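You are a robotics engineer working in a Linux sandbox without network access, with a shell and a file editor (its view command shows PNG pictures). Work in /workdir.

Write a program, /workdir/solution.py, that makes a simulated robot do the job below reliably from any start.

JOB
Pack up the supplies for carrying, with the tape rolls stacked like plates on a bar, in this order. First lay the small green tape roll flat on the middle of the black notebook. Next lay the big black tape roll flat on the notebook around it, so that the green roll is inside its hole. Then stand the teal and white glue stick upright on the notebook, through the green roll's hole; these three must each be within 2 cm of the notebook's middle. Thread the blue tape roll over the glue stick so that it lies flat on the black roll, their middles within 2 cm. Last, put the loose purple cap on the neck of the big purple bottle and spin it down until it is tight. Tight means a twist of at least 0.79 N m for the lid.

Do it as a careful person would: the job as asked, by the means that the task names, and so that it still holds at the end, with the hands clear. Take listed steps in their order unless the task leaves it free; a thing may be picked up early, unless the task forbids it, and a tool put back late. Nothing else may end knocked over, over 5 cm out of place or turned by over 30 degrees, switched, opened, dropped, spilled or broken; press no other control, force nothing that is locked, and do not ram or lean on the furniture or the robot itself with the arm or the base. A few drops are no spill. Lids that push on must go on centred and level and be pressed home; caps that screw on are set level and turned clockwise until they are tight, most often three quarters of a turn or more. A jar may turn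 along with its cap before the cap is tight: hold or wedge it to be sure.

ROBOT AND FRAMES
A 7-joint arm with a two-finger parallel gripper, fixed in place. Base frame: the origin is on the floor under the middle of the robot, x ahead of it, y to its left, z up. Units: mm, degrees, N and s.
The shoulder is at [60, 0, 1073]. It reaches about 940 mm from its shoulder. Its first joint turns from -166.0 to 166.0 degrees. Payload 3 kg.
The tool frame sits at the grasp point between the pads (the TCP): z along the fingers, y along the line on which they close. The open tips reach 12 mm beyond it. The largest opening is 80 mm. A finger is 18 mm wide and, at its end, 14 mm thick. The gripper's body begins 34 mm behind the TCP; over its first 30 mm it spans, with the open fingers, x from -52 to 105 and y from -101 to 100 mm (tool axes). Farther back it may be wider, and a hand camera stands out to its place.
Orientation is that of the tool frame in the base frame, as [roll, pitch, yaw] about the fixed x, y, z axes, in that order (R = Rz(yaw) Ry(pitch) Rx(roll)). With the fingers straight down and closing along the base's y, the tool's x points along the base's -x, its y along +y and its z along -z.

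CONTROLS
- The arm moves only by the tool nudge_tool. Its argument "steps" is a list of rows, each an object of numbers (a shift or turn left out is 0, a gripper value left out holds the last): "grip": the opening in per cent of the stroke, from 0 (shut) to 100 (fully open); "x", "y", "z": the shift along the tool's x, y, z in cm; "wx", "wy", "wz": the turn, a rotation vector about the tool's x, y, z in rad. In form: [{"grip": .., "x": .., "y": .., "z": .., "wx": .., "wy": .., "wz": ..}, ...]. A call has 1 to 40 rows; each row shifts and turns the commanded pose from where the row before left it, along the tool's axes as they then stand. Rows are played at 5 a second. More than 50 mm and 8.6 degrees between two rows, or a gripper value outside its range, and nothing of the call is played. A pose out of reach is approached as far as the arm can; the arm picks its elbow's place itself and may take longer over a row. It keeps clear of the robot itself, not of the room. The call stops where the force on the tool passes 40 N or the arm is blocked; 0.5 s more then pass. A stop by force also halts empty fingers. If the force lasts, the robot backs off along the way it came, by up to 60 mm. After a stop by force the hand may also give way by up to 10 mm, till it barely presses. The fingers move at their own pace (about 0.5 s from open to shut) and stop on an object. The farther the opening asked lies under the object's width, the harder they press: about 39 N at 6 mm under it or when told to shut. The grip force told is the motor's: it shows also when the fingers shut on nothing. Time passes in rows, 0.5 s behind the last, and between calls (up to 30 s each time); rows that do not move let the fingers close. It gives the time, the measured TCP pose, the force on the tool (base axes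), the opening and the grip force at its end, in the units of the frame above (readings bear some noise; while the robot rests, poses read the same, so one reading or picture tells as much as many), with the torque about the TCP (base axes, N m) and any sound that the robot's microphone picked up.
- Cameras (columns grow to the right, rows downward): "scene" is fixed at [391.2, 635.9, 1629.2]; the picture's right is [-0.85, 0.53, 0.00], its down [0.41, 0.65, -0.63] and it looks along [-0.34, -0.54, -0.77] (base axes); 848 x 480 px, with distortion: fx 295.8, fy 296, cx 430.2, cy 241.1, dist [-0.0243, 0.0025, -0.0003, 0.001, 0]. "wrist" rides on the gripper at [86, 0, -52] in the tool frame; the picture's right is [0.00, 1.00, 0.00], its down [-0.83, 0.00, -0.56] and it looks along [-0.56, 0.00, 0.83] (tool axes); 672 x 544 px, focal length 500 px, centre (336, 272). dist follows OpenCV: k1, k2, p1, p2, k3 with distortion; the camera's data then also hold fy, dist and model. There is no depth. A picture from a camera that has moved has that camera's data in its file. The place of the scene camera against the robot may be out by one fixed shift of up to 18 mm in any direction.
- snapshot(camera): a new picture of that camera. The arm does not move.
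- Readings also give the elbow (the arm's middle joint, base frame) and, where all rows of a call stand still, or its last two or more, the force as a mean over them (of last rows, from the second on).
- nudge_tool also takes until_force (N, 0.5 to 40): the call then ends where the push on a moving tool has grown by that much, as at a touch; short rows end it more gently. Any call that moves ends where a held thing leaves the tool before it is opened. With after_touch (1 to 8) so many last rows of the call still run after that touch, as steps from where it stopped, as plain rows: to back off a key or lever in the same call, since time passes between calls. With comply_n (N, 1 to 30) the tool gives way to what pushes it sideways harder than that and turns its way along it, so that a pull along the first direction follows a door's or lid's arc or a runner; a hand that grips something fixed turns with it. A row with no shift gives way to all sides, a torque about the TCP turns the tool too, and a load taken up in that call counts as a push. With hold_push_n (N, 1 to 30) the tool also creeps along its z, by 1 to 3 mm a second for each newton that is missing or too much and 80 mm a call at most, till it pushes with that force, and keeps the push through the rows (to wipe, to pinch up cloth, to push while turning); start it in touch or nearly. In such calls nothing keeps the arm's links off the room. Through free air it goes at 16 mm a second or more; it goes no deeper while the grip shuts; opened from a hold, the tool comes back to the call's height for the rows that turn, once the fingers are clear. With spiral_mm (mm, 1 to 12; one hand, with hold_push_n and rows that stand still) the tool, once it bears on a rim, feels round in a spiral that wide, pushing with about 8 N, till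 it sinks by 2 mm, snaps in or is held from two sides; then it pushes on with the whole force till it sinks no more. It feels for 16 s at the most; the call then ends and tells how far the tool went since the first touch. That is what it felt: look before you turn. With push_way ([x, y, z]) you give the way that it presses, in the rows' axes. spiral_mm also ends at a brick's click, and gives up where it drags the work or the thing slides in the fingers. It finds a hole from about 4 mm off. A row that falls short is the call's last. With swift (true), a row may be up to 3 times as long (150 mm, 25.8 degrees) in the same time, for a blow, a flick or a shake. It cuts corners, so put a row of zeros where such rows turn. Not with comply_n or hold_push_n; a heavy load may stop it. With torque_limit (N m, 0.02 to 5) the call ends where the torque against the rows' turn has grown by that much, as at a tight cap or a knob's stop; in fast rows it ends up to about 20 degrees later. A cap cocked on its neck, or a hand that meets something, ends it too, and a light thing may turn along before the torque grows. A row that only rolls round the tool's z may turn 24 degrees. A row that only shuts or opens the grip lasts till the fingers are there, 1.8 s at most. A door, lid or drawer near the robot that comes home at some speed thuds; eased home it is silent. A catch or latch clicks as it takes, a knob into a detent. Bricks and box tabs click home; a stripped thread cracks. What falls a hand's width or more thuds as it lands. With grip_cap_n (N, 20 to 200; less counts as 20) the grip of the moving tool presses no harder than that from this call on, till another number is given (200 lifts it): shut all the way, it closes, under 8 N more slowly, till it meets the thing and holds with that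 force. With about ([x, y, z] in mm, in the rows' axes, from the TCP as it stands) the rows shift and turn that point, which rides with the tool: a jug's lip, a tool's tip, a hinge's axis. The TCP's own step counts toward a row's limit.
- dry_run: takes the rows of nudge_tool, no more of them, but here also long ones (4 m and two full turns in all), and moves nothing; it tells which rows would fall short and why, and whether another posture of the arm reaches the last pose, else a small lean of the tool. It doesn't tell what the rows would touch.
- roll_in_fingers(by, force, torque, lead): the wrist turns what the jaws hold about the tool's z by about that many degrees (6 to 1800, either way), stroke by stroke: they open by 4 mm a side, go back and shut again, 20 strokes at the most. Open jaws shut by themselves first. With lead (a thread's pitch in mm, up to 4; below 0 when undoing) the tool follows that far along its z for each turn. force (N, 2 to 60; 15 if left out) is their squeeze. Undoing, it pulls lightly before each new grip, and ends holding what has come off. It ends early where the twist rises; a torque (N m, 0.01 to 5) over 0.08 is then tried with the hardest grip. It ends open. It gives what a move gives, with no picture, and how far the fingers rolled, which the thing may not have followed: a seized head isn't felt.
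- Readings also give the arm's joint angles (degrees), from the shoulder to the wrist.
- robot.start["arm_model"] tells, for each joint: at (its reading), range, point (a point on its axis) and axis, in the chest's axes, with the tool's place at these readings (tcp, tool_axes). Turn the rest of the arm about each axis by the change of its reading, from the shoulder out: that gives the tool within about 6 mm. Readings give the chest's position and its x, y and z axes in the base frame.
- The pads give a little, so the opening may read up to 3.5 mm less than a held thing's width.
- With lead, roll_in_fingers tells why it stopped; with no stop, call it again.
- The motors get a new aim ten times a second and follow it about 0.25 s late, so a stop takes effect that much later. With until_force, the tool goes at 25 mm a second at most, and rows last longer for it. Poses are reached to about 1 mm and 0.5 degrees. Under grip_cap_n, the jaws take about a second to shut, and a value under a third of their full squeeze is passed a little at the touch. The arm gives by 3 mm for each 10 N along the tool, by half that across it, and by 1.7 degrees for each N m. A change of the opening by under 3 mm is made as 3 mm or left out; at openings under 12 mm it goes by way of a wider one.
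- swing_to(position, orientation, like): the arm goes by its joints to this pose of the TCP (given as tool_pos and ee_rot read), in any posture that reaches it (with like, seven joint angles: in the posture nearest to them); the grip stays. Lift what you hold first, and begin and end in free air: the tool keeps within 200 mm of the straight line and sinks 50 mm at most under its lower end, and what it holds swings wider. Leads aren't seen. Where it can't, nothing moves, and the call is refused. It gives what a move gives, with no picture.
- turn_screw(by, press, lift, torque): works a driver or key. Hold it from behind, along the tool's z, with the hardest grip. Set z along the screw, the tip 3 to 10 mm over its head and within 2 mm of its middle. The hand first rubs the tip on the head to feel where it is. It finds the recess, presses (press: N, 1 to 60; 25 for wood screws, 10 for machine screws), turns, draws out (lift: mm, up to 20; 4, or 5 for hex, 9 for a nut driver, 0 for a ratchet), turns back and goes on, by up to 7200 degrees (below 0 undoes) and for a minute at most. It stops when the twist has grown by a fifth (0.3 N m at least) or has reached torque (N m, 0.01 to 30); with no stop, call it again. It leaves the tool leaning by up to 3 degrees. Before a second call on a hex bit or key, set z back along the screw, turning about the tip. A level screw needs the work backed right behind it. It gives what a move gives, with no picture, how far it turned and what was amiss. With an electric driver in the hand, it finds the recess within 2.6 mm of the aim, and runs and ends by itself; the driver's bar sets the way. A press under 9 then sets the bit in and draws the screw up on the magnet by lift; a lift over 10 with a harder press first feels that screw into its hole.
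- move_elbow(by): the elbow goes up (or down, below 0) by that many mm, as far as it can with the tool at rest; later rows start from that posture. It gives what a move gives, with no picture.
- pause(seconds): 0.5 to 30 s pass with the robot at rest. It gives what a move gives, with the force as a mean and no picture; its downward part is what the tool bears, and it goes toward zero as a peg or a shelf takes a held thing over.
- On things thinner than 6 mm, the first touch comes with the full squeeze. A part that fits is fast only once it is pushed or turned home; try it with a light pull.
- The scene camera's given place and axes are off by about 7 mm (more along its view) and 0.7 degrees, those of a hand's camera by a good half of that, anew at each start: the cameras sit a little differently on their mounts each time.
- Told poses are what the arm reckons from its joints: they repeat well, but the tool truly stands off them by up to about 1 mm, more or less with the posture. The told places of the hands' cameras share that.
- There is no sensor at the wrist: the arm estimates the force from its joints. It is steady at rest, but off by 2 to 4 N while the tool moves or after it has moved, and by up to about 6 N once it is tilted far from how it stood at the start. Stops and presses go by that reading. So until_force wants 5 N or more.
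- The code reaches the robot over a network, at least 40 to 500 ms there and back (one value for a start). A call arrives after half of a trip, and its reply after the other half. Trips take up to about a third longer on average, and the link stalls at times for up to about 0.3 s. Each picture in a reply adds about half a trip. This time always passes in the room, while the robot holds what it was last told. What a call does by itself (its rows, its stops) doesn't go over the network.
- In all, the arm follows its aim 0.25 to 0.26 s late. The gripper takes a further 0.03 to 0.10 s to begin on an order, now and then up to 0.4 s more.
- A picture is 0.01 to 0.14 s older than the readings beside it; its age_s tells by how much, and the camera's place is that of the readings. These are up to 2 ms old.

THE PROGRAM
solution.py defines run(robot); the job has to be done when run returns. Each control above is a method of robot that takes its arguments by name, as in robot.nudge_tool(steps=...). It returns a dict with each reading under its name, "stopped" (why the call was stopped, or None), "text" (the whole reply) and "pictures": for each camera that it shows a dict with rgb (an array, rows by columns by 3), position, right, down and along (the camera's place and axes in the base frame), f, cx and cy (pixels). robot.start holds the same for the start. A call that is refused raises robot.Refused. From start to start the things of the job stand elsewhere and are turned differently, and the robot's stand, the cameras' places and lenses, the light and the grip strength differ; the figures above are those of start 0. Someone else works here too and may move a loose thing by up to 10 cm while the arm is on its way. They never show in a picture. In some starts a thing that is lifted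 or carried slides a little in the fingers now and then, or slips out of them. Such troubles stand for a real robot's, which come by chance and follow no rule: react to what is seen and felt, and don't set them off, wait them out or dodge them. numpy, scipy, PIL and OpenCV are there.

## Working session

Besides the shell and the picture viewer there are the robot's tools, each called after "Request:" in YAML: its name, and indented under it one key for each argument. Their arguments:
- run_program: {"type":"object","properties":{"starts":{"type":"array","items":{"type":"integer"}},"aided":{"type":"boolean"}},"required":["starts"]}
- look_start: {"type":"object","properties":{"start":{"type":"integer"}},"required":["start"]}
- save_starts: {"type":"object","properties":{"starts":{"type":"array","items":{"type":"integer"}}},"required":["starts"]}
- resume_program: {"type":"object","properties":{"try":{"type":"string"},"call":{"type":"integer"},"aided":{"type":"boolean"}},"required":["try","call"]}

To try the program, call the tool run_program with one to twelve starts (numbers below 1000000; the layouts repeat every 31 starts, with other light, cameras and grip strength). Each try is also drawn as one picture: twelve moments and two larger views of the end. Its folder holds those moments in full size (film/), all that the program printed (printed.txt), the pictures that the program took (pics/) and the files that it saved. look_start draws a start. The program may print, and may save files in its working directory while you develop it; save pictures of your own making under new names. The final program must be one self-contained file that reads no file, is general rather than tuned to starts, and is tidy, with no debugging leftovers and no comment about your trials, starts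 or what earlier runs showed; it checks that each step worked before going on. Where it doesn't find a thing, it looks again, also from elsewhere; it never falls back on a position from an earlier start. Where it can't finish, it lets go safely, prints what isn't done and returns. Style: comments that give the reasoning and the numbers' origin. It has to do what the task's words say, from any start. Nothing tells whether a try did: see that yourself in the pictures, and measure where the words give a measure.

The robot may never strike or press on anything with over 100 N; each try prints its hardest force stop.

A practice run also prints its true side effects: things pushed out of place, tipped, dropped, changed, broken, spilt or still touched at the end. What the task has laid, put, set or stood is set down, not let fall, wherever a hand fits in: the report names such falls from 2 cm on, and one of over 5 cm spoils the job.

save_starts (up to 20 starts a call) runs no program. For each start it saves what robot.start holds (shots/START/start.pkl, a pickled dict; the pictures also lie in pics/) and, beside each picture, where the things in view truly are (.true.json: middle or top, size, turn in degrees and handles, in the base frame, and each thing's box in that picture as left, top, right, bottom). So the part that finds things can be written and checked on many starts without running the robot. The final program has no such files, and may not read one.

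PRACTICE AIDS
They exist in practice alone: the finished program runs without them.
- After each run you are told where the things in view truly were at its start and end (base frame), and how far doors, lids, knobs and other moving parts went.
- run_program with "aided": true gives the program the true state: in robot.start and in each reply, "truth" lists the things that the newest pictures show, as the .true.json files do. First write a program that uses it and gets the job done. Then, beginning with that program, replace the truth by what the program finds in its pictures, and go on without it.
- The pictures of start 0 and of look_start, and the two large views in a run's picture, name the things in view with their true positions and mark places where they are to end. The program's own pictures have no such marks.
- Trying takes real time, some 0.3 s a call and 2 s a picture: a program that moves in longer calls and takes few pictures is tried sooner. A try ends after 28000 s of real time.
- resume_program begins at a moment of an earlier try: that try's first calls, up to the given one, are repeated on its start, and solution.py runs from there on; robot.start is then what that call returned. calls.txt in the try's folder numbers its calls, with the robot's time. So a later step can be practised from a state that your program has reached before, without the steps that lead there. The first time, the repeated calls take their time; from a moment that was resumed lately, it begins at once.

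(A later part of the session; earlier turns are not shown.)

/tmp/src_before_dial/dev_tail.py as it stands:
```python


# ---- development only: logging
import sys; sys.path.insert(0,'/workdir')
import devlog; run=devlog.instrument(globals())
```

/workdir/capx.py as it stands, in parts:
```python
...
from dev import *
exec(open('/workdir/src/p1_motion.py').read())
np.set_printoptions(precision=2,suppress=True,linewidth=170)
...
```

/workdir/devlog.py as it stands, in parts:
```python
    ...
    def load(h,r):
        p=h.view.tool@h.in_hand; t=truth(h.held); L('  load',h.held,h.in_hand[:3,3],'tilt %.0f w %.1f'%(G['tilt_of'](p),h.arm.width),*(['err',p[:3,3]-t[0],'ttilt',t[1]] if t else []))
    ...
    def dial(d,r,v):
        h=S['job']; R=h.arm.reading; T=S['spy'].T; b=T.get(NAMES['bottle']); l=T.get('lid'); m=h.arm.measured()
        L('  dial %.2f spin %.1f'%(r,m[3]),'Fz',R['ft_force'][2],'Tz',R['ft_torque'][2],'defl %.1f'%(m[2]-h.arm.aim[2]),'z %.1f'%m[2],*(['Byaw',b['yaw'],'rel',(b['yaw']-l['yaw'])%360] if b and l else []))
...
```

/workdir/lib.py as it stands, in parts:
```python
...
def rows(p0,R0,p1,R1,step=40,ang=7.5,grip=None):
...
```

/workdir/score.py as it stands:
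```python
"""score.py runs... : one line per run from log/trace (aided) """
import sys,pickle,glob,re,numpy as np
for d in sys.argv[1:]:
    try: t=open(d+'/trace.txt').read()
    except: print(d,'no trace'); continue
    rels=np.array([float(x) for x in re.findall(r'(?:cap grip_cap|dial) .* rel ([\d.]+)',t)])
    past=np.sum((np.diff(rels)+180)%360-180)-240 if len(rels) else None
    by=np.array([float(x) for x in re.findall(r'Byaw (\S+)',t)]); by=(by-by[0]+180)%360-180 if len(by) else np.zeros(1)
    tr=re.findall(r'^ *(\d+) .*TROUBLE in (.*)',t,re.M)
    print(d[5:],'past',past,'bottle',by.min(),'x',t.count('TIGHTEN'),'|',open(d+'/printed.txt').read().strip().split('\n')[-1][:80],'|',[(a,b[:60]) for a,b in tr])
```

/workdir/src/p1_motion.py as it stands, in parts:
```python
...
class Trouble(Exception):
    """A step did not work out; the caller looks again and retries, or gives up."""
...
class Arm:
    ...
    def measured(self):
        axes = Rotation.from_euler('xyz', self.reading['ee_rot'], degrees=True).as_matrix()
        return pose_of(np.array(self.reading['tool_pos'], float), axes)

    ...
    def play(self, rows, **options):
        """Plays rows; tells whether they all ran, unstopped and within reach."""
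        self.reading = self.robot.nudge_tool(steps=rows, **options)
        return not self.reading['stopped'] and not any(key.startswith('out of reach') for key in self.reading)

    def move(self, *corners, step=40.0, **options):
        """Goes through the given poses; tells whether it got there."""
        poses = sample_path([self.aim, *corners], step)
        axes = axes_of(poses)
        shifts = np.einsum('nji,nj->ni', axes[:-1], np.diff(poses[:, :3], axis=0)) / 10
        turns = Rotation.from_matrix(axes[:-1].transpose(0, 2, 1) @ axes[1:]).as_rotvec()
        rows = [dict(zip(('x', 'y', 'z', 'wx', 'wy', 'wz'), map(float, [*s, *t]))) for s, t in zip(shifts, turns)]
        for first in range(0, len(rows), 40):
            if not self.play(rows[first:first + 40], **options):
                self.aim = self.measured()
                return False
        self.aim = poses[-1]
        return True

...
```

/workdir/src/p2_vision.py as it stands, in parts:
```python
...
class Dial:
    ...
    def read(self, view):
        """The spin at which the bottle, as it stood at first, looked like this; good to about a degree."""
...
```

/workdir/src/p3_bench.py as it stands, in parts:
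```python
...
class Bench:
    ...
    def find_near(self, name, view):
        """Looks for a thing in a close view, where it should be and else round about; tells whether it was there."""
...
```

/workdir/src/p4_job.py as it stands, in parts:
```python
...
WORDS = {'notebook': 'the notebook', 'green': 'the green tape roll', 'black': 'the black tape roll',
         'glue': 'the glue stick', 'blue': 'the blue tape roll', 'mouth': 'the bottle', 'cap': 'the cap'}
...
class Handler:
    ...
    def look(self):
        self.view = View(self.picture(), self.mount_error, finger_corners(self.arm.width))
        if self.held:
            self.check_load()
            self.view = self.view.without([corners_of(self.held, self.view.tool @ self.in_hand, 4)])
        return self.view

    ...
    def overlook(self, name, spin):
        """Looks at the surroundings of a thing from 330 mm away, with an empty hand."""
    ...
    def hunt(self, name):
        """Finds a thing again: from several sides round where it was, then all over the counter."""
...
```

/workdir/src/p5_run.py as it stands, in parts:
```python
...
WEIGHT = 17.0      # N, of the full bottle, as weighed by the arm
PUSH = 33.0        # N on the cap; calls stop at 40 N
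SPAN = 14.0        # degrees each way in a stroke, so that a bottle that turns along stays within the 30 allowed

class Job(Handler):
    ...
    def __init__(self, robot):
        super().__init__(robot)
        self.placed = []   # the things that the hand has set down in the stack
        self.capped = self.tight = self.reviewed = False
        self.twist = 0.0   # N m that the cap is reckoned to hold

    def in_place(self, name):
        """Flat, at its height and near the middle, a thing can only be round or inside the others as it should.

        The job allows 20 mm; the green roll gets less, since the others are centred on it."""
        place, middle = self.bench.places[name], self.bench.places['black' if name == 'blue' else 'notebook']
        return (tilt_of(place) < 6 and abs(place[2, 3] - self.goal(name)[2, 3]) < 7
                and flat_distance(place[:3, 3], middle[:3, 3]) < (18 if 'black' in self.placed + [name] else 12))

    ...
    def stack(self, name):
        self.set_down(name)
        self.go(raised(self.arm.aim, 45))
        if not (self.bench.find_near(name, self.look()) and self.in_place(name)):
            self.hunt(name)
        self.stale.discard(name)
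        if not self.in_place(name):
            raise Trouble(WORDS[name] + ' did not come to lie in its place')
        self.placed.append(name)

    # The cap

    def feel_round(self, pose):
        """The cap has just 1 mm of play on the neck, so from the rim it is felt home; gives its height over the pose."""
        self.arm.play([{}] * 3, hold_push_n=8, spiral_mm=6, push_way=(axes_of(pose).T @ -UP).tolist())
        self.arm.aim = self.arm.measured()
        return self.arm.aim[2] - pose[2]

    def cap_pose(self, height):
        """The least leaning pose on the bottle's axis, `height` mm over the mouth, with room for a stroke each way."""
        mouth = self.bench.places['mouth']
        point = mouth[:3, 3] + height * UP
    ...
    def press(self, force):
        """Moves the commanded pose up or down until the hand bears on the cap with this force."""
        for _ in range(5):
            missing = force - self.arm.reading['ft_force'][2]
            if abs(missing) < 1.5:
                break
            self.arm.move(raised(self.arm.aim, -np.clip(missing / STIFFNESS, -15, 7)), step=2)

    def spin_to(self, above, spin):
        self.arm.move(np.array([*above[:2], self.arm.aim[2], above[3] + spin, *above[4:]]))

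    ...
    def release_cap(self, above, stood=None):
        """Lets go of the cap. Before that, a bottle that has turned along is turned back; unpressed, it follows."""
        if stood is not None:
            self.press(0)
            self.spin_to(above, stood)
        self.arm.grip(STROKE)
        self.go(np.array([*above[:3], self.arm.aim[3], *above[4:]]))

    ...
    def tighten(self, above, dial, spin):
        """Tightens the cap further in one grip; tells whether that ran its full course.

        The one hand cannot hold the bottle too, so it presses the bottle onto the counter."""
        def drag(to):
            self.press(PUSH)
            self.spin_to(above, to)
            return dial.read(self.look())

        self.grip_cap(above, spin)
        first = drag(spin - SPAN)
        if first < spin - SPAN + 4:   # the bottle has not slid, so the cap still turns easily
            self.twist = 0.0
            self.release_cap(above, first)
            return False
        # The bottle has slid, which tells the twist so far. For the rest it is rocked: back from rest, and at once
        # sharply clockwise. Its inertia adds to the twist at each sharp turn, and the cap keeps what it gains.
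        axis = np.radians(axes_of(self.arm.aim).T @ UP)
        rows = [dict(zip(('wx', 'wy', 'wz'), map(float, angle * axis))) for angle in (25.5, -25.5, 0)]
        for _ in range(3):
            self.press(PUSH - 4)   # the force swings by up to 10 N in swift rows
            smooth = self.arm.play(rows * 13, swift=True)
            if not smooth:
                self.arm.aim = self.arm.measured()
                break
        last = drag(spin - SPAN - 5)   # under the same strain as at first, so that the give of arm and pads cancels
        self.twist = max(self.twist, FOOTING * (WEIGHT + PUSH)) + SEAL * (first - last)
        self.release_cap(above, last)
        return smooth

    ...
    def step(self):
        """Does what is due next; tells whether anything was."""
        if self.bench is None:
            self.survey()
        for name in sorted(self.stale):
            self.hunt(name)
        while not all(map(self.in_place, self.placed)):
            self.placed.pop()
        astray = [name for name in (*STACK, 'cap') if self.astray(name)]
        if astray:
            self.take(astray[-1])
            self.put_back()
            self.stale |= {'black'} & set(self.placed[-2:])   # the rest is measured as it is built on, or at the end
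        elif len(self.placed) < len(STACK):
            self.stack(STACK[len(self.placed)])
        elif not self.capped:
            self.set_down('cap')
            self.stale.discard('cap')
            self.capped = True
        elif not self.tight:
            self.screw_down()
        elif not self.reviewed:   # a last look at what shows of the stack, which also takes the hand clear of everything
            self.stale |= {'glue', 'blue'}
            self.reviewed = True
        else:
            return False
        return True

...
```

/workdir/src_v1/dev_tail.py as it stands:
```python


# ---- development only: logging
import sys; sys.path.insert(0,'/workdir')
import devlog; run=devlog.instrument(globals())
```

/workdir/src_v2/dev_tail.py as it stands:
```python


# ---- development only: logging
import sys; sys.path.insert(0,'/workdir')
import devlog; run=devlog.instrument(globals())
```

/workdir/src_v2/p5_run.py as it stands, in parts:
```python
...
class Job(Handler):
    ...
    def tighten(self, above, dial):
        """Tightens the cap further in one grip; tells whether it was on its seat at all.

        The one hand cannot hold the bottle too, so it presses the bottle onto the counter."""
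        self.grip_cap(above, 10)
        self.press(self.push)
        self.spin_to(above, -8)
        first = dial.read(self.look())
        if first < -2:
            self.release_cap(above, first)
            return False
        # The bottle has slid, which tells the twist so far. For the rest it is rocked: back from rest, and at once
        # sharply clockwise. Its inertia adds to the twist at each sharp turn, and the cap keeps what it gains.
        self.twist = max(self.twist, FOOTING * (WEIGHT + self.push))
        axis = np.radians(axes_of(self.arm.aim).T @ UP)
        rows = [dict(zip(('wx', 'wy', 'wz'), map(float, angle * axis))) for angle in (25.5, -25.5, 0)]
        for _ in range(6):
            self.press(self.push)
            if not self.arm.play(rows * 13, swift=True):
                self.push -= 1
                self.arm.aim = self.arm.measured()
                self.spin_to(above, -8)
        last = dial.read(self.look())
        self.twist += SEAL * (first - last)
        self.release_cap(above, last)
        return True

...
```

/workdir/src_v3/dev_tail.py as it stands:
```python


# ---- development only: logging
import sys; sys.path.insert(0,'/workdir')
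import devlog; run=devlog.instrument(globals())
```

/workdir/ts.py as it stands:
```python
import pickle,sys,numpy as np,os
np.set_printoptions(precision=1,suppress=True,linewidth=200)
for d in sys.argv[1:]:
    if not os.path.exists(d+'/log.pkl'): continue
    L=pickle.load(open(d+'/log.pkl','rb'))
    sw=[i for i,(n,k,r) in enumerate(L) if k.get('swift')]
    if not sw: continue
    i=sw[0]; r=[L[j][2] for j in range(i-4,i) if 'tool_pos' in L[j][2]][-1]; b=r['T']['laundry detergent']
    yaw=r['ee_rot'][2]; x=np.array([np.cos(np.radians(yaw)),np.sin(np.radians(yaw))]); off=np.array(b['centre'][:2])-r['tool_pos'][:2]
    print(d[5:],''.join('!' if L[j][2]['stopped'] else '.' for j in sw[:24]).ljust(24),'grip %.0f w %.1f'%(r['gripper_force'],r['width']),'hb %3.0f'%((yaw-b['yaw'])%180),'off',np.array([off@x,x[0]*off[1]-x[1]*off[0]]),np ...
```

```bash
cd /workdir && python3 - <<'E'
def sub(p,old,new):
    s=open(p).read(); assert s.count(old)==1,(p,old,s.count(old)); open(p,'w').write(s.replace(old,new))
p='src/p5_run.py'
sub(p,"PUSH = 33.0        # N on the cap; calls stop at 40 N\n","PUSH = 32.0        # N on the cap at first; calls stop at 40 N, and the force read swings by 7 N or so in a turn\n")
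sub(p,"""        self.twist = 0.0   # N m that the cap is reckoned to hold
""","""        self.twist = 0.0   # N m that the cap is reckoned to hold
        self.push = PUSH
""")
sub(p,"""        if not (self.bench.find_near(name, self.look()) and self.in_place(name)):
            self.hunt(name)
        self.stale.discard(name)
        if not self.in_place(name):
            raise Trouble(WORDS[name] + ' did not come to lie in its place')
        self.placed.append(name)
""","""        if not (self.bench.find_near(name, self.look()) and self.in_place(name)):
            self.hunt(name)
        self.stale.discard(name)
        if not self.in_place(name):
            raise Trouble(WORDS[name] + ' did not come to lie in its place')
        self.placed.append(name)
        if name == 'blue':   # it may have brushed the glue stick
            self.stale.add('glue')

    def review(self, name):
        \"\"\"Finds a thing again. The stack is not taken apart for it before a look from another side agrees.\"\"\"
        before = self.bench.places[name]
        self.hunt(name)
        if name in self.placed and not self.in_place(name):
            seen, self.bench.places[name] = self.bench.places[name], before
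            if not self.overlook(name, 60):
                self.bench.places[name] = seen
""")
sub(p,"""        for name in sorted(self.stale):
            self.hunt(name)
""","""        for name in sorted(self.stale):
            self.review(name)
""")
sub(p,"""        def drag(to):
            self.press(PUSH)
            self.spin_to(above, to)
            return dial.read(self.look())
""","""        def drag(to):
            self.press(self.push)
            self.spin_to(above, to)
            ease_if_stopped()
            return dial.read(self.look())

        def ease_if_stopped():
            if self.arm.reading['stopped']:
                self.push = max(self.push - 1, PUSH - 6)
                self.arm.aim = self.arm.measured()
""")
sub(p,"""            self.press(PUSH - 4)   # the force swings by up to 10 N in swift rows
            smooth = self.arm.play(rows * 13, swift=True)
            if not smooth:
                self.arm.aim = self.arm.measured()
                break
""","""            self.press(self.push - 3)   # the force swings more in swift rows
            smooth = self.arm.play(rows * 13, swift=True)
            if not smooth:
                ease_if_stopped()
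                break
""")
sub(p,"FOOTING * (WEIGHT + PUSH))","FOOTING * (WEIGHT + self.push))")
E
sed -n '/    def tighten/,/return smooth/p' src/p5_run.py; cat mkstate.py
```

```text
    def tighten(self, above, dial, spin):
        """Tightens the cap further in one grip; tells whether that ran its full course.

        The one hand cannot hold the bottle too, so it presses the bottle onto the counter."""
        def drag(to):
            self.press(self.push)
            self.spin_to(above, to)
            ease_if_stopped()
            return dial.read(self.look())

        def ease_if_stopped():
            if self.arm.reading['stopped']:
                self.push = max(self.push - 1, PUSH - 6)
                self.arm.aim = self.arm.measured()

        self.grip_cap(above, spin)
        first = drag(spin - SPAN)
        if first < spin - SPAN + 4:   # the bottle has not slid, so the cap still turns easily
            self.twist = 0.0
            self.release_cap(above, first)
            return False
        # The bottle has slid, which tells the twist so far. For the rest it is rocked: back from rest, and at once
        # sharply clockwise. Its inertia adds to the twist at each sharp turn, and the cap keeps what it gains.
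        axis = np.radians(axes_of(self.arm.aim).T @ UP)
        rows = [dict(zip(('wx', 'wy', 'wz'), map(float, angle * axis))) for angle in (25.5, -25.5, 0)]
        for _ in range(3):
            self.press(self.push - 3)   # the force swings more in swift rows
            smooth = self.arm.play(rows * 13, swift=True)
            if not smooth:
                ease_if_stopped()
                break
        last = drag(spin - SPAN - 5)   # under the same strain as at first, so that the give of arm and pads cancels
        self.twist = max(self.twist, FOOTING * (WEIGHT + self.push)) + SEAL * (first - last)
        self.release_cap(above, last)
        return smooth
"""mkstate.py run call : state of the job when it makes call+1"""
from replay import *
run,call=sys.argv[1],int(sys.argv[2])
G0=load(run); homes={}
s0=G0['Handler'].survey
def sv(h): s0(h); homes.update({n:p[:2,3].copy() for n,p in h.bench.places.items()})
G0['Handler'].survey=sv
job,r=upto(G0,run,call)
st=dict(bench=job.bench.__dict__,mount_error=job.mount_error,held=job.held,in_hand=job.in_hand,stale=job.stale,homes=getattr(job,'homes',homes),capped=job.capped,
        placed=getattr(job,'placed',[n for n in G0['STACK'] if job.in_place(n) and n not in job.stale]),T=r.L[call][2].get('T',{}),twist=job.twist,tight=getattr(job,'tight',False))
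pickle.dump(st,open('state.pkl','wb')); print({k:v for k,v in st.items() if k not in('bench','T')})
```

```bash
cd /workdir && python3 - <<'E'
def sub(p,old,new):
    s=open(p).read(); assert s.count(old)==1,(p,old,s.count(old)); open(p,'w').write(s.replace(old,new))
p='src/p5_run.py'
sub(p,"""            ease_if_stopped()
            return dial.read(self.look())

        def ease_if_stopped():
            if self.arm.reading['stopped']:
                self.push = max(self.push - 1, PUSH - 6)
                self.arm.aim = self.arm.measured()
""","""            return dial.read(self.look())
""")
sub(p,"""                ease_if_stopped()
                break
""","""                break
""")
sub(p,"""        self.release_cap(above, last)
        return smooth
""","""        self.release_cap(above, last)
        self.push = np.clip(self.push + (1 if smooth else -2), PUSH - 6, PUSH)   # as hard as stays under the stop
        return smooth
""")
sub(p,"PUSH = 32.0        # N on the cap at first; calls stop at 40 N, and the force read swings by 7 N or so in a turn\n",
      "PUSH = 32.0        # N on the cap at most; calls stop at 40 N, and the force read swings by 7 N or so in a turn\n")
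p='src/p1_motion.py'
sub(p,"""        return not self.reading['stopped'] and not any(key.startswith('out of reach') for key in self.reading)
""","""        if self.reading['stopped'] or any(key.startswith('out of reach') for key in self.reading):
            self.aim = self.measured()
            return False
        return True
""")
sub(p,"""        for first in range(0, len(rows), 40):
            if not self.play(rows[first:first + 40], **options):
                self.aim = self.measured()
                return False
        self.aim = poses[-1]
""","""        if not all(self.play(rows[first:first + 40], **options) for first in range(0, len(rows), 40)):
            return False
        self.aim = poses[-1]
""")
E
./build.sh dev; python3 mkstate.py runs/059_start68 130; echo state > mode.txt
```

```text
1384 solution.py
stopped 130 
{'mount_error': array([-4.4, -1.3,  9. ]), 'held': None, 'in_hand': array([[-1. ,  0. , -0. ,  0.4],
       [ 0. ,  1. ,  0. ,  0. ],
       [ 0. ,  0. , -1. ,  3.2],
       [ 0. ,  0. ,  0. ,  1. ]]), 'stale': set(), 'homes': {'black': array([808.6,  98. ]), 'blue': array([605.4, 133.8]), 'notebook': array([506.9, 371.1]), 'green': array([259.6, 397. ]), 'glue': array([472.6, 184.9]), 'mouth': array([363.7, 501.5]), 'cap': array([176.9, 573.2])}, 'capped': True, 'placed': ['green', 'black', 'glue', 'blue'], 'twist': 0.0, 'tight': False}
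```

Request:
resume_program:
  try: "059_start68"
  call: 130
  aided: true

```text
start 68: the program ran to its end; ended at 806 s after 391 calls; force stops 9, the hardest at 40 N; side effects: none; picture: runs/060_start68/film.png
truly, at the start (base frame, mm): insulating tape middle [260.0, 397.0, 919.0], turned -143.0 degrees; notebook middle [509.0, 368.0, 916.0], turned 45.0 degrees; duct tape middle [808.0, 97.0, 934.0], turned 58.0 degrees; glue stick middle [473.0, 184.0, 958.0], turned 127.0 degrees; masking tape middle [605.0, 133.0, 922.0], turned -135.0 degrees; laundry detergent middle [364.0, 499.0, 1051.0], turned -150.0 degrees
truly, at the end (base frame, mm): insulating tape middle [514.0, 370.0, 932.0], turned -156.0 degrees; notebook middle [509.0, 369.0, 916.0], turned 45.0 degrees; duct tape middle [516.0, 369.0, 947.0], turned 94.0 degrees; glue stick middle [515.0, 368.0, 971.0], turned 151.0 degrees; masking tape middle [506.0, 369.0, 983.0], turned -74.0 degrees; laundry detergent middle [365.0, 501.0, 1051.0], turned -152.0 degrees; lid middle [365.0, 501.0, 1177.0], turned 117.0 degrees; pencil middle [622.0, 452.0, 914.0], turned 127.0 degrees; tape measure middle [481.0, 608.0, 943.0], turned 115.0 degrees; marker pen middle [665.0, 509.0, 919.0], turned 142.0 degrees
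truly, parts that move: tool drawer slides from 0 (shut) to 420 (open) mm: 0 at the start, 0 to 0 on the way, 0 at the end; kettle switch turns from 0 (shut) to 14 (open) degrees: 0 at the start, 0 to 0 on the way, 0 at the end; kettle lid turns from 0 (shut) to 82 (open) degrees: -0 at the start, -0 to -0 on the way, -0 at the end; tape drawer slides from 0 (shut) to 420 (open) mm: 0 at the start, 0 to 0 on the way, 0 at the end
Trouble: the cap is not tight yet
Done.
```

```bash
cd /workdir && : > mode.txt; python3 score.py runs/060_*; python3 ts.py runs/060*; grep -A200 "TIGHTEN" runs/060_start68/trace.txt | grep -v grip_cap | cut -c1-120
```

```text
060_start68 past 23.0 bottle -29.0 x 13 | Done. | [('257', 'screw_down the cap is not tight yet')]
060_start68 !!!!!!!!...............  grip 34 w 57.0 hb  12 off [0.6 0.7] [ 31.7   4.5  28.1 100.3  -2.3  75.2  27.3] r 585 [0.8, -0.2, 30.0]
 102  345.7 TIGHTEN
 110  355.3   dial 9.00 spin -25.6 Fz 31.9 Tz 0.5 defl 16.2 z 1161.8 Byaw -159.0 rel 84.0
 117  363.6   dial 9.25 spin -29.8 Fz 0.7 Tz -0.1 defl 0.0 z 1161.9 Byaw -163.0 rel 84.0
 120  367.3   twist 0.64 False
 120  367.3 TIGHTEN
 128  376.7   dial 3.25 spin -35.5 Fz 33.2 Tz 0.66 defl 16.0 z 1161.9 Byaw -163.0 rel 85.0
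 135  385.3   dial 2.75 spin -40.6 Fz 29.0 Tz 0.39 defl 15.9 z 1161.8 Byaw -167.0 rel 86.0
 140  392.5   twist 0.66 False
 140  392.5 TIGHTEN
 148  401.9   dial 10.25 spin -29.8 Fz 25.9 Tz 0.45 defl 14.1 z 1161.9 Byaw -164.0 rel 85.0
 154  409.1   dial 10.50 spin -34.8 Fz 27.3 Tz 0.35 defl 15.2 z 1161.8 Byaw -169.0 rel 86.0
 158  415.2   twist 0.65 False
 158  415.2 TIGHTEN
 166  424.8   dial 0.00 spin -39.8 Fz 26.3 Tz 0.59 defl 14.1 z 1161.9 Byaw -164.0 rel 86.0
 172  432.0   dial 0.50 spin -45.0 Fz 24.6 Tz 0.24 defl 12.8 z 1161.8 Byaw -170.0 rel 85.0
 177  439.0   twist 0.63 False
 177  439.0 TIGHTEN
 185  448.6   dial 15.00 spin -26.1 Fz 26.5 Tz 0.54 defl 13.2 z 1161.9 Byaw -164.0 rel 86.0
 192  456.6   dial 15.00 spin -30.9 Fz 25.2 Tz 0.38 defl 13.8 z 1161.8 Byaw -169.0 rel 86.0
 196  463.2   twist 0.63 False
 196  463.2 TIGHTEN
 204  472.6   dial 2.75 spin -36.1 Fz 24.6 Tz 0.52 defl 14.0 z 1161.9 Byaw -163.0 rel 86.0
 212  481.3   dial 3.00 spin -40.7 Fz 24.5 Tz 0.52 defl 14.3 z 1161.9 Byaw -168.0 rel 85.0
 217  488.4   twist 0.62 False
 217  488.4 TIGHTEN
 225  498.2   dial 10.50 spin -29.8 Fz 25.1 Tz 0.43 defl 14.8 z 1161.9 Byaw -164.0 rel 86.0
 234  508.2   dial 10.75 spin -35.3 Fz 24.5 Tz 0.49 defl 13.9 z 1161.8 Byaw -170.0 rel 85.0
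 239  515.4   twist 0.61 False
 239  515.4 TIGHTEN
 246  523.9   dial 0.25 spin -40.0 Fz 23.5 Tz 0.45 defl 13.0 z 1162.0 Byaw -164.0 rel 86.0
 252  530.4   dial 0.00 spin -44.7 Fz 26.5 Tz 0.65 defl 14.5 z 1162.0 Byaw -169.0 rel 86.0
 256  536.5   twist 0.62 False
 257  538.7 TROUBLE in screw_down the cap is not tight yet
 257  538.7 RECOVER
 259  541.3 SCREW_DOWN
 260  542.7 travel [ 363.6  500.  1230.5  -26.7    0.     0. ] elbow -11
 262  546.5 touch -18.5 z 1162.0 [-1.6, 1.1, 1.0]
 280  562.9   dial 14.00 spin -40.1 Fz 12.6 Tz 0.17 defl 6.6 z 1161.9 Byaw -179.0 rel 86.0
 284  568.6 TIGHTEN
 293  578.6   dial 13.75 spin -25.8 Fz 25.2 Tz 0.67 defl 15.0 z 1162.0 Byaw -164.0 rel 86.0
 300  608.1   dial 12.00 spin -30.5 Fz 24.1 Tz 0.64 defl 14.9 z 1161.9 Byaw -168.0 rel 87.0
 305  614.9   twist 0.70 True
 305  614.9 TIGHTEN
 314  625.1   dial 3.75 spin -35.8 Fz 27.8 Tz 0.32 defl 16.1 z 1161.8 Byaw -165.0 rel 87.0
 320  653.8   dial 3.25 spin -40.8 Fz 24.6 Tz 0.38 defl 14.3 z 1161.9 Byaw -169.0 rel 88.0
 324  659.9   twist 0.72 True
 324  659.9 TIGHTEN
 332  669.3   dial 10.25 spin -30.0 Fz 27.0 Tz 0.33 defl 16.0 z 1161.7 Byaw -165.0 rel 88.0
 339  698.8   dial 8.75 spin -34.9 Fz 27.0 Tz 0.47 defl 15.8 z 1161.6 Byaw -169.0 rel 89.0
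 344  705.6   twist 0.79 True
 344  705.6 TIGHTEN
 352  715.1   dial 0.00 spin -39.5 Fz 28.2 Tz 0.48 defl 17.2 z 1161.9 Byaw -165.0 rel 89.0
 359  744.8   dial -0.75 spin -44.7 Fz 27.5 Tz 0.41 defl 17.0 z 1161.7 Byaw -169.0 rel 90.0
 364  751.8   twist 0.82 True
 364  751.8 TIGHTEN
 373  762.2   dial 14.00 spin -25.9 Fz 29.5 Tz 0.35 defl 17.1 z 1161.8 Byaw -165.0 rel 90.0
 381  792.7   dial 11.25 spin -30.5 Fz 31.5 Tz 0.39 defl 19.1 z 1161.9 Byaw -167.0 rel 92.0
 386  799.9   twist 0.95 True
 387  802.1 HUNT blue
 388  804.5 travel [ 428.8  306.7 1203.4    0.     0.     0. ] elbow 23
 389  804.5   see blue True [505.8 371.  983. ] tilt 0 m 0.86 sh 0.86 lvl 909.5 err [-0.2  2.   0. ] ttilt 0
 389  804.5 HUNT glue
 390  805.9 travel [ 439.   306.6 1191.4    0.     0.     0. ] elbow 20
 391  805.9   see glue True [513.6 369.3 971. ] tilt 0 m 0.61 sh 0.76 lvl 909.5 err [-1.4  1.3  0. ] ttilt 0
```

```bash
cd /workdir && cat > tj.py <<'E'
import pickle,sys,numpy as np
np.set_printoptions(precision=1,suppress=True,linewidth=200)
L=pickle.load(open(sys.argv[1]+'/log.pkl','rb'))
for i in range(int(sys.argv[2]),int(sys.argv[3])):
    n,k,r=L[i]
    if 'tool_pos' not in r: continue
    print(i,r['time'],len(k.get('steps',[])),'SW' if k.get('swift') else '  ',np.array(r['tool_pos']),np.array(r['ee_rot']),np.array(r['ft_force']),np.array(r['ft_torque'])*10,np.array(r['joint angles']),np.array(r['elbow']),(r['stopped'] or '')[:18])
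E
python3 tj.py runs/060_start68 218 304
```

```text
218 489.5 2    [ 364.4  500.7 1167.9] [ 179.8    0.  -138.3] [-1.4  0.9 -0.3] [-1.1 -2.  -2.3] [31.4  4.8 28.5 99.  -2.2 76.8 18.6] [ 124.1   85.  1382. ] 
219 491.0 4    [ 364.7  500.7 1162.5] [ 179.9   -0.1 -138.4] [-1.3  0.2 -1. ] [-0.2 -1.6 -0.5] [31.4  4.8 28.4 99.7 -2.2 76.1 18.7] [ 124.1   85.  1382. ] 
220 492.6 4    [ 364.9  500.9 1162. ] [ 179.9    0.4 -138.4] [-1.7 -1.7 10.9] [ 0.4 -2.2 -0.3] [ 31.3   4.6  28.4 100.1  -2.3  75.4  18.7] [ 123.    83.8 1381.8] 
221 494.4 1    [ 365.1  500.6 1162. ] [-179.9    0.4 -138.4] [-0.2 -1.9 11.1] [-2.7 -0.1 -0.4] [ 31.4   4.7  28.4 100.   -2.5  75.6  18.7] [ 123.    85.1 1382. ] 
222 495.9 4    [ 365.1  500.6 1162. ] [ 180.     0.4 -138.3] [-0.7 -3.3 23.5] [-3.1  0.   0.1] [ 31.4   4.7  28.4 100.   -2.5  75.5  18.7] [ 123.    85.1 1382. ] 
223 496.9 1    [ 365.1  500.7 1162. ] [ 180.     0.4 -138.3] [-0.8 -3.6 25.6] [-3.4  0.1  0.1] [ 31.4   4.7  28.4 100.1  -2.5  75.4  18.7] [ 123.    85.1 1382. ] 
224 498.2 3    [ 364.8  501.7 1161.9] [ 180.     0.5 -151.1] [-2.2 -2.3 25.1] [-3.2 -1.7  4.3] [31.9  4.8 28.  99.9 -2.6 75.5 31.6] [ 124.    85.  1381.8] 
226 499.5 1    [ 364.8  501.7 1161.9] [ 180.     0.5 -151.2] [-2.  -2.3 25.2] [-3.2 -1.5  4.4] [31.9  4.8 28.  99.9 -2.6 75.4 31.7] [ 124.    85.  1381.8] 
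227 500.4 1    [ 364.9  501.5 1161.9] [-180.     0.5 -151.4] [ 0.   1.8 23.2] [-2.9 -1.5  3.1] [ 31.9   4.7  28.  100.   -2.5  75.4  31.8] [ 122.8   84.9 1382.2] 
228 501.8 39 SW [ 364.4  501.9 1161.9] [-180.     0.6 -139.1] [-1.1  0.4 -0.1] [-0.1  0.1 -0.3] [ 31.4   4.6  28.5 100.1  -2.4  75.3  19.5] [ 123.1   84.1 1382. ] stopped in row 3: 
229 503.3 4    [ 364.4  501.9 1161.9] [-180.     0.7 -139.1] [-3.9 -2.7 12.9] [-1.4  1.  -0.3] [ 31.4   4.7  28.5 100.1  -2.5  75.2  19.5] [ 123.   85. 1382.] 
230 504.8 4    [ 364.5  501.9 1161.8] [-180.     0.8 -139. ] [-0.9 -0.4 23.4] [-3.3  2.7  0.5] [ 31.4   4.6  28.5 100.2  -2.5  75.1  19.5] [ 123.   85. 1382.] 
231 505.8 1    [ 364.5  502.  1161.8] [ 180.     0.8 -138.9] [-1.7 -1.5 27.7] [-3.3  2.3  0.7] [ 31.4   4.6  28.5 100.2  -2.6  75.   19.4] [ 123.   85. 1382.] 
232 506.7 1    [ 364.5  502.  1161.8] [ 180.     0.8 -138.9] [-1.4 -1.1 25.6] [-3.4  1.8  1. ] [ 31.4   4.6  28.5 100.2  -2.6  75.   19.4] [ 123.   85. 1382.] 
233 508.2 4    [ 365.1  501.8 1161.8] [-180.     0.8 -156.6] [ 0.3  1.8 24.5] [-3.2  0.4  4.9] [ 32.1   4.7  27.8 100.1  -2.8  75.2  37.2] [ 123.   85. 1382.] 
235 510.7 7    [ 365.1  501.5 1161.9] [ 180.     0.6 -156.9] [0.2 1.7 3. ] [-0.1 -2.2  2.9] [ 32.1   4.7  27.8 100.   -2.6  75.4  37.4] [ 123.   85. 1382.] 
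236 511.7 1    [ 365.1  501.5 1161.9] [-179.9    0.5 -156.9] [-1.9  0.3 -0.4] [ 0.  -2.1  2.5] [32.1  4.7 27.8 99.9 -2.6 75.6 37.4] [ 123.   85. 1382.] 
237 513.4 4    [ 365.1  501.2 1161.9] [ 180.     0.2 -137.8] [ 1.3  3.3 -2.2] [-0.2 -2.1  0.1] [31.3  4.8 28.5 99.8 -2.5 75.8 18.2] [ 124.1   85.1 1381.9] 
238 514.5 1    [ 365.1  501.3 1162.2] [ 179.9   -0.1 -137.4] [-0.7  0.5  0. ] [-0.3 -0.4 -0.2] [31.4  5.1 28.5 99.4 -2.4 76.2 17.8] [ 124.9   86.2 1381.2] 
239 515.4 1    [ 365.3  501.5 1168.1] [ 179.9   -0.1 -137.4] [-1.  -0.8 -1. ] [ 1.1 -0.2 -2.6] [31.4  5.  28.5 98.6 -2.4 77.1 17.8] [ 124.9   86.2 1381.2] 
240 516.5 2    [ 365.6  501.4 1168.2] [-180.    -0.1 -148.3] [-2.  -0.2 -1.4] [ 1.  -0.4 -1.5] [31.7  5.  28.1 98.6 -2.3 77.1 28.5] [ 124.9   86.2 1381.2] 
241 518.1 4    [ 365.4  501.4 1162.3] [ 180.    -0.1 -148.1] [-0.1  0.2  1.5] [1.  0.7 0.2] [31.7  5.  28.1 99.4 -2.4 76.2 28.4] [ 124.9   86.2 1381.2] 
242 519.4 3    [ 365.5  501.5 1162.1] [ 179.9    0.2 -148.1] [ 1.9  1.5 11.1] [0.6 0.8 0.1] [31.7  4.9 28.1 99.8 -2.4 75.7 28.4] [ 124.2   85.1 1381.9] 
243 521.0 1    [ 365.4  501.9 1162.1] [ 179.9    0.4 -148.1] [ 1.6  0.7 11.8] [0.9 0.1 0.1] [31.7  4.8 28.1 99.9 -2.4 75.4 28.5] [ 124.2   85.1 1381.9] 
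244 522.6 4    [ 365.4  501.9 1162.1] [ 179.9    0.5 -148.1] [ 1.6  0.  24.6] [-0.9  1.2  0.3] [31.7  4.8 28.1 99.9 -2.5 75.3 28.5] [ 124.2   85.1 1381.9] 
245 523.9 3    [ 365.3  501.9 1162. ] [ 179.9    0.5 -161.3] [-1.1 -1.6 23.5] [-2.2  2.2  4.5] [32.2  4.8 27.7 99.8 -2.6 75.5 41.8] [ 124.2   85.1 1381.9] 
247 525.3 39 SW [ 365.6  502.1 1162. ] [ 179.9    0.5 -157.3] [-3.7 -1.6 -0.1] [ 0.8 -0.2 -1.6] [32.1  4.8 27.8 99.9 -2.5 75.5 37.7] [ 124.2   85.1 1381.9] stopped in row 2: 
248 526.8 4    [ 365.6  502.1 1162. ] [ 179.8    0.6 -157.3] [-3.8 -2.9 13. ] [-0.6  1.  -1.9] [32.1  4.8 27.8 99.9 -2.5 75.3 37.7] [ 124.2   85.1 1381.9] 
249 528.4 4    [ 365.6  502.2 1162. ] [ 179.8    0.7 -157.3] [-4.  -3.6 23.9] [-1.2  1.4 -1.4] [32.1  4.8 27.8 99.9 -2.6 75.2 37.8] [ 124.2   85.1 1381.9] 
250 529.3 1    [ 365.7  502.2 1162. ] [ 179.8    0.8 -157.4] [-1.4 -1.3 25.5] [-1.8  1.9 -1.7] [ 32.1   4.7  27.8 100.1  -2.6  75.   37.8] [ 123.1   85.  1382.1] 
251 530.4 2    [ 365.6  501.9 1162. ] [ 179.8    0.7 -166. ] [ 0.6  0.4 26.5] [-1.7 -0.2  6.5] [ 32.4   4.7  27.5 100.1  -2.6  75.1  46.4] [ 123.1   85.  1382.1] 
253 532.9 7    [ 365.3  501.8 1162. ] [ 179.9    0.5 -166.8] [1.2 1.1 1.4] [ 1.8 -2.6  2.5] [ 32.4   4.7  27.5 100.   -2.5  75.5  47.1] [ 123.1   85.  1382.1] 
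254 534.5 4    [ 365.6  500.9 1161.8] [ 179.9    0.3 -148.6] [ 0.1 -1.5  3. ] [ 0.3 -2.8 -2.2] [31.7  4.7 28.1 99.9 -2.4 75.7 28.9] [ 124.    84.9 1382.1] 
255 535.6 1    [ 364.8  500.7 1162.2] [ 179.9   -0.2 -148.2] [-0.2  0.2  3.3] [-1.8 -1.  -1.3] [31.7  4.9 28.1 99.6 -2.2 76.2 28.4] [ 124.    84.9 1382.1] 
256 536.5 1    [ 364.5  501.3 1167.8] [ 179.9   -0.3 -148.2] [ 0.   1.1 -0.4] [-0.9  0.8 -1.2] [31.7  4.9 28.1 98.8 -2.1 77.1 28.4] [ 124.    84.9 1382.1] 
257 538.7 7    [ 363.5  500.6 1230. ] [ 179.9   -0.2 -148.1] [-0.9  1.2 -1.5] [-0.5  0.6 -1.1] [32.1  5.5 28.4 89.  -2.4 86.3 28.6] [ 126.    88.1 1381. ] 
258 539.6 1    [ 363.7  500.5 1230. ] [ 179.9   -0.3 -148.1] [-1.   1.  -1.4] [-0.5  0.6 -1. ] [32.   5.5 28.4 89.  -2.4 86.3 28.6] [ 126.    88.1 1381. ] 
259 541.3 5    [ 364.2  500.3 1299.8] [ 179.9   -0.2 -148.1] [-0.3 -0.3 -1. ] [-0.9 -0.4 -1.1] [33.6  9.6 28.9 73.5 -4.4 98.1 29.7] [ 141.   102.1 1372.1] 
260 542.7 3    [ 363.9  501.1 1230.5] [ 179.9   -0.3 -148.1] [-0.6 -0.7 -0.9] [-0.2 -0.1 -1. ] [32.1  5.7 28.4 88.7 -2.4 86.4 28.6] [ 126.9   88.2 1380.1] 
261 544.4 5    [ 364.2  500.5 1180.6] [ 179.9   -0.3 -148.2] [-1.4 -0.5  1.3] [ 1.4 -0.9 -0.5] [31.7  4.8 28.2 97.1 -2.1 78.9 28.4] [ 124.    85.1 1382.1] 
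262 546.5 8    [ 363.7  500.5 1162. ] [ 179.9   -0.3 -148.1] [-1.6  1.1  1. ] [-1.6 -2.2 -0.3] [31.7  4.8 28.1 99.7 -2.1 76.3 28.4] [ 124.    85.1 1382.1] stopped in row 7: 
263 547.5 1    [ 363.8  500.8 1165.4] [ 179.9   -0.2 -148.1] [-0.6  0.4 -2.4] [-1.6 -0.8 -1.7] [31.7  4.8 28.1 99.3 -2.1 76.7 28.4] [ 124.    85.1 1382.1] 
264 548.8 3    [ 364.1  500.6 1165.1] [ 179.9   -0.2 -162.1] [-0.3  0.7 -1.3] [-1.6  1.6 -1.2] [32.1  4.7 27.6 99.4 -2.  76.6 42.2] [ 123.    84.9 1382. ] 
266 550.3 2    [ 363.2  500.6 1165.2] [ 179.9   -0.2 -154.8] [-1.   1.7 -0.7] [-1.5  0.  -2. ] [31.9  4.7 27.9 99.4 -2.  76.6 35. ] [ 123.    84.9 1382. ] 
268 551.8 2    [ 363.1  500.7 1165.3] [ 179.9   -0.2 -148. ] [-1.5  0.8 -1.4] [-1.  -1.  -1.8] [31.7  4.7 28.2 99.4 -2.  76.6 28.3] [ 123.    84.9 1382. ] 
270 553.3 2    [ 363.   500.7 1165.4] [ 179.9   -0.2 -141. ] [-1.4  0.6 -0.3] [-1.2 -0.8 -0.6] [31.5  4.7 28.4 99.4 -2.1 76.7 21.3] [ 123.    84.9 1382. ] 
272 554.8 2    [ 362.9  500.8 1165.5] [ 179.9   -0.2 -134.1] [-1.  -0.2 -1.6] [ 0.2 -2.7 -0.1] [31.3  4.7 28.7 99.4 -2.1 76.7 14.5] [ 123.    84.9 1382. ] 
274 556.1 1    [ 362.9  500.8 1165.5] [ 179.9   -0.2 -134.2] [-1.  -0.3 -1.7] [ 0.4 -2.8 -0.4] [31.3  4.7 28.7 99.4 -2.1 76.7 14.5] [ 123.    84.9 1382. ] 
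275 557.7 4    [ 363.6  501.2 1162. ] [ 179.9    0.1 -134.2] [-2.4  0.5  8.9] [ 0.1 -3.9 -0.3] [31.3  4.7 28.6 99.9 -2.3 75.8 14.6] [ 123.    84.9 1382. ] 
276 558.6 1    [ 363.5  501.  1161.9] [ 179.9    0.1 -134.2] [-0.2  4.4  9.4] [-0.4 -1.8 -0.6] [ 31.2   4.6  28.6 100.   -2.2  75.8  14.6] [ 123.1   83.9 1382.1] 
277 559.5 1    [ 363.6  501.2 1161.9] [ 179.9    0.2 -134.2] [-1.7  0.6 11.1] [-0.2 -2.9 -0.7] [ 31.3   4.7  28.6 100.   -2.3  75.6  14.6] [ 123.    84.9 1382.1] 
278 561.2 1    [ 364.9  499.8 1162. ] [-180.     0.2 -133.8] [ 0.7 -1.9 11.6] [-1.1 -2.1  1.2] [ 31.2   4.6  28.6 100.1  -2.3  75.7  14.1] [ 123.1   84.  1382. ] 
279 562.9 5    [ 363.6  500.9 1161.9] [-180.     0.2 -161.3] [-0.7  0.  12.6] [ 0.6 -1.8  1.7] [ 32.2   4.6  27.7 100.   -2.3  75.7  41.7] [ 123.1   85.  1382. ] 
281 564.8 4    [ 363.7  501.1 1161.9] [ 180.     0.2 -161.6] [-1.5 -0.1  0.1] [ 1.5 -1.8  0.8] [32.2  4.6 27.7 99.9 -2.4 75.9 42. ] [ 123.1   85.  1382. ] 
282 566.6 5    [ 363.3  500.4 1161.9] [-180.     0.2 -133.9] [-2.  -0.4 -0.5] [-0.9 -4.1 -2. ] [ 31.2   4.4  28.6 100.2  -2.2  75.7  14.3] [ 122.    83.8 1382.1] 
283 567.7 1    [ 363.2  500.4 1162. ] [-180.     0.2 -133.9] [-1.6  1.  -0.8] [-1.6 -1.7 -1. ] [ 31.2   4.4  28.6 100.2  -2.2  75.7  14.2] [ 122.    83.8 1382.1] 
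284 568.6 1    [ 363.1  500.  1165.8] [-180.     0.2 -133.9] [-1.3  0.2 -1.3] [-0.2 -1.4 -1.5] [31.2  4.4 28.6 99.7 -2.2 76.2 14.2] [ 122.2   83.9 1383.1] 
285 569.5 1    [ 363.1  500.  1165.5] [-180.     0.2 -133.9] [-1.4  0.2 -1.3] [-0.2 -1.3 -1.6] [31.2  4.4 28.6 99.7 -2.2 76.2 14.2] [ 122.2   83.9 1383.1] 
286 571.1 4    [ 363.3  500.5 1161.8] [-180.     0.5 -133.9] [-2.3 -1.7  6.8] [ 0.2 -1.7  0.2] [ 31.2   4.3  28.6 100.5  -2.2  75.3  14.3] [ 122.2   83.9 1383.1] 
287 572.2 2    [ 363.3  500.5 1161.8] [-180.     0.6 -133.9] [-2.3 -2.  10.1] [ 0.3 -1.5  0.2] [ 31.2   4.3  28.6 100.6  -2.2  75.2  14.3] [ 121.    82.9 1383.1] 
288 573.1 1    [ 363.3  500.6 1161.8] [-180.     0.6 -133.9] [-2.4 -2.2 11.9] [ 0.2 -1.6  0.2] [ 31.2   4.3  28.6 100.6  -2.2  75.1  14.3] [ 121.    82.9 1383.1] 
289 574.8 1    [ 363.4  500.4 1161.8] [-180.     0.5 -133.9] [-2.2 -1.7 11.6] [-0.9 -2.2  0.8] [ 31.2   4.3  28.6 100.4  -2.3  75.3  14.2] [ 122.1   83.9 1383. ] 
290 576.3 4    [ 363.4  500.4 1161.8] [-180.     0.5 -133.9] [-2.4 -2.8 24.5] [-1.8 -0.8  1. ] [ 31.2   4.4  28.6 100.5  -2.3  75.2  14.3] [ 122.1   83.9 1383. ] 
291 577.2 1    [ 363.4  500.4 1161.8] [-180.     0.6 -133.9] [-2.4 -2.6 24.6] [-2.2 -1.1  1. ] [ 31.2   4.4  28.6 100.5  -2.3  75.2  14.3] [ 122.1   83.9 1383. ] 
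292 578.6 3    [ 364.  501. 1162.] [ 179.9    0.6 -147. ] [-2.7 -0.5 25.2] [-3.5 -0.1  6.7] [ 31.7   4.5  28.2 100.3  -2.4  75.3  27.4] [ 121.9   83.9 1382. ] 
294 579.9 1    [ 364.   501.1 1162. ] [ 179.9    0.6 -147.1] [-0.6 -0.5 23. ] [-2.8  0.3  6.2] [ 31.7   4.5  28.2 100.3  -2.4  75.2  27.5] [ 121.9   83.9 1382. ] 
295 588.7 39 SW [ 363.6  501.1 1162. ] [ 179.9    0.7 -147.2] [-2.8 -0.9 24.3] [-1.8 -2.9  2.8] [ 31.7   4.4  28.2 100.4  -2.3  75.1  27.6] [ 121.9   83.9 1382. ] 
296 597.4 39 SW [ 363.8  500.8 1161.9] [ 179.9    0.6 -147.2] [-1.5 -0.9 22.9] [-3.6 -0.2  3. ] [ 31.5   4.4  28.4 100.4  -2.4  75.1  27.5] [ 121.9   83.9 1382.9] 
297 606.2 39 SW [ 363.5  500.7 1161.9] [ 179.9    0.6 -147.2] [-1.7 -0.2 23.8] [-1.4 -1.2  2.7] [ 31.5   4.3  28.3 100.5  -2.3  75.1  27.6] [ 121.9   83.9 1382.9] 
298 607.2 1    [ 363.5  500.7 1161.9] [ 179.9    0.6 -147.2] [-2.7 -3.  26. ] [-1.5 -1.   2.4] [ 31.5   4.4  28.4 100.5  -2.4  75.1  27.7] [ 121.9   83.9 1382.9] 
299 608.1 1    [ 363.6  501.  1161.9] [ 179.9    0.6 -151.7] [-1.4 -0.5 24.1] [-3.   0.   6.4] [ 31.7   4.4  28.2 100.4  -2.4  75.2  32.2] [ 122.1   84.1 1381.9] 
301 610.6 7    [ 363.9  500.8 1161.9] [ 179.9    0.6 -152.4] [-0.7  1.9  3.1] [-1.3 -4.1  2.2] [ 31.7   4.4  28.2 100.4  -2.4  75.3  32.8] [ 122.1   84.1 1382.9] 
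302 611.5 1    [ 363.9  500.7 1162. ] [-180.     0.5 -152.6] [-1.5  1.1 -0.2] [ 0.6 -6.2  2.6] [ 31.7   4.3  28.2 100.4  -2.4  75.3  33. ] [ 122.1   84.1 1382.9] 
303 612.9 3    [ 364.2  500.8 1161.8] [ 180.     0.4 -136. ] [-1.7  0.2  1.8] [ 3.8 -3.6 -2. ] [ 31.1   4.4  28.7 100.3  -2.3  75.4  16.2] [ 122.1   84.1 1382.9] 
```

```bash
cd /workdir; cat build.sh; wc -l src/*.py; cat mode.txt; ls runs | tail -5; free -m
```

```text
#!/bin/bash
# build.sh [dev]
cd /workdir; cat src/p[0-9]_*.py > solution.py; [ "$1" = dev ] && cat src/dev_tail.py >> solution.py; python3 -m pyflakes solution.py 2>/dev/null; python3 -c "import runpy; runpy.run_path('solution.py')"; wc -l solution.py
    5 src/dev_tail.py
  236 src/p1_motion.py
  312 src/p2_vision.py
  242 src/p3_bench.py
  335 src/p4_job.py
  254 src/p5_run.py
 1384 total
059_start78
059_start79
059_start80
059_start86
060_start68
               total        used        free      shared  buff/cache   available
Mem:            3984         369        3581          13         269        3615
Swap:              0           0           0
```

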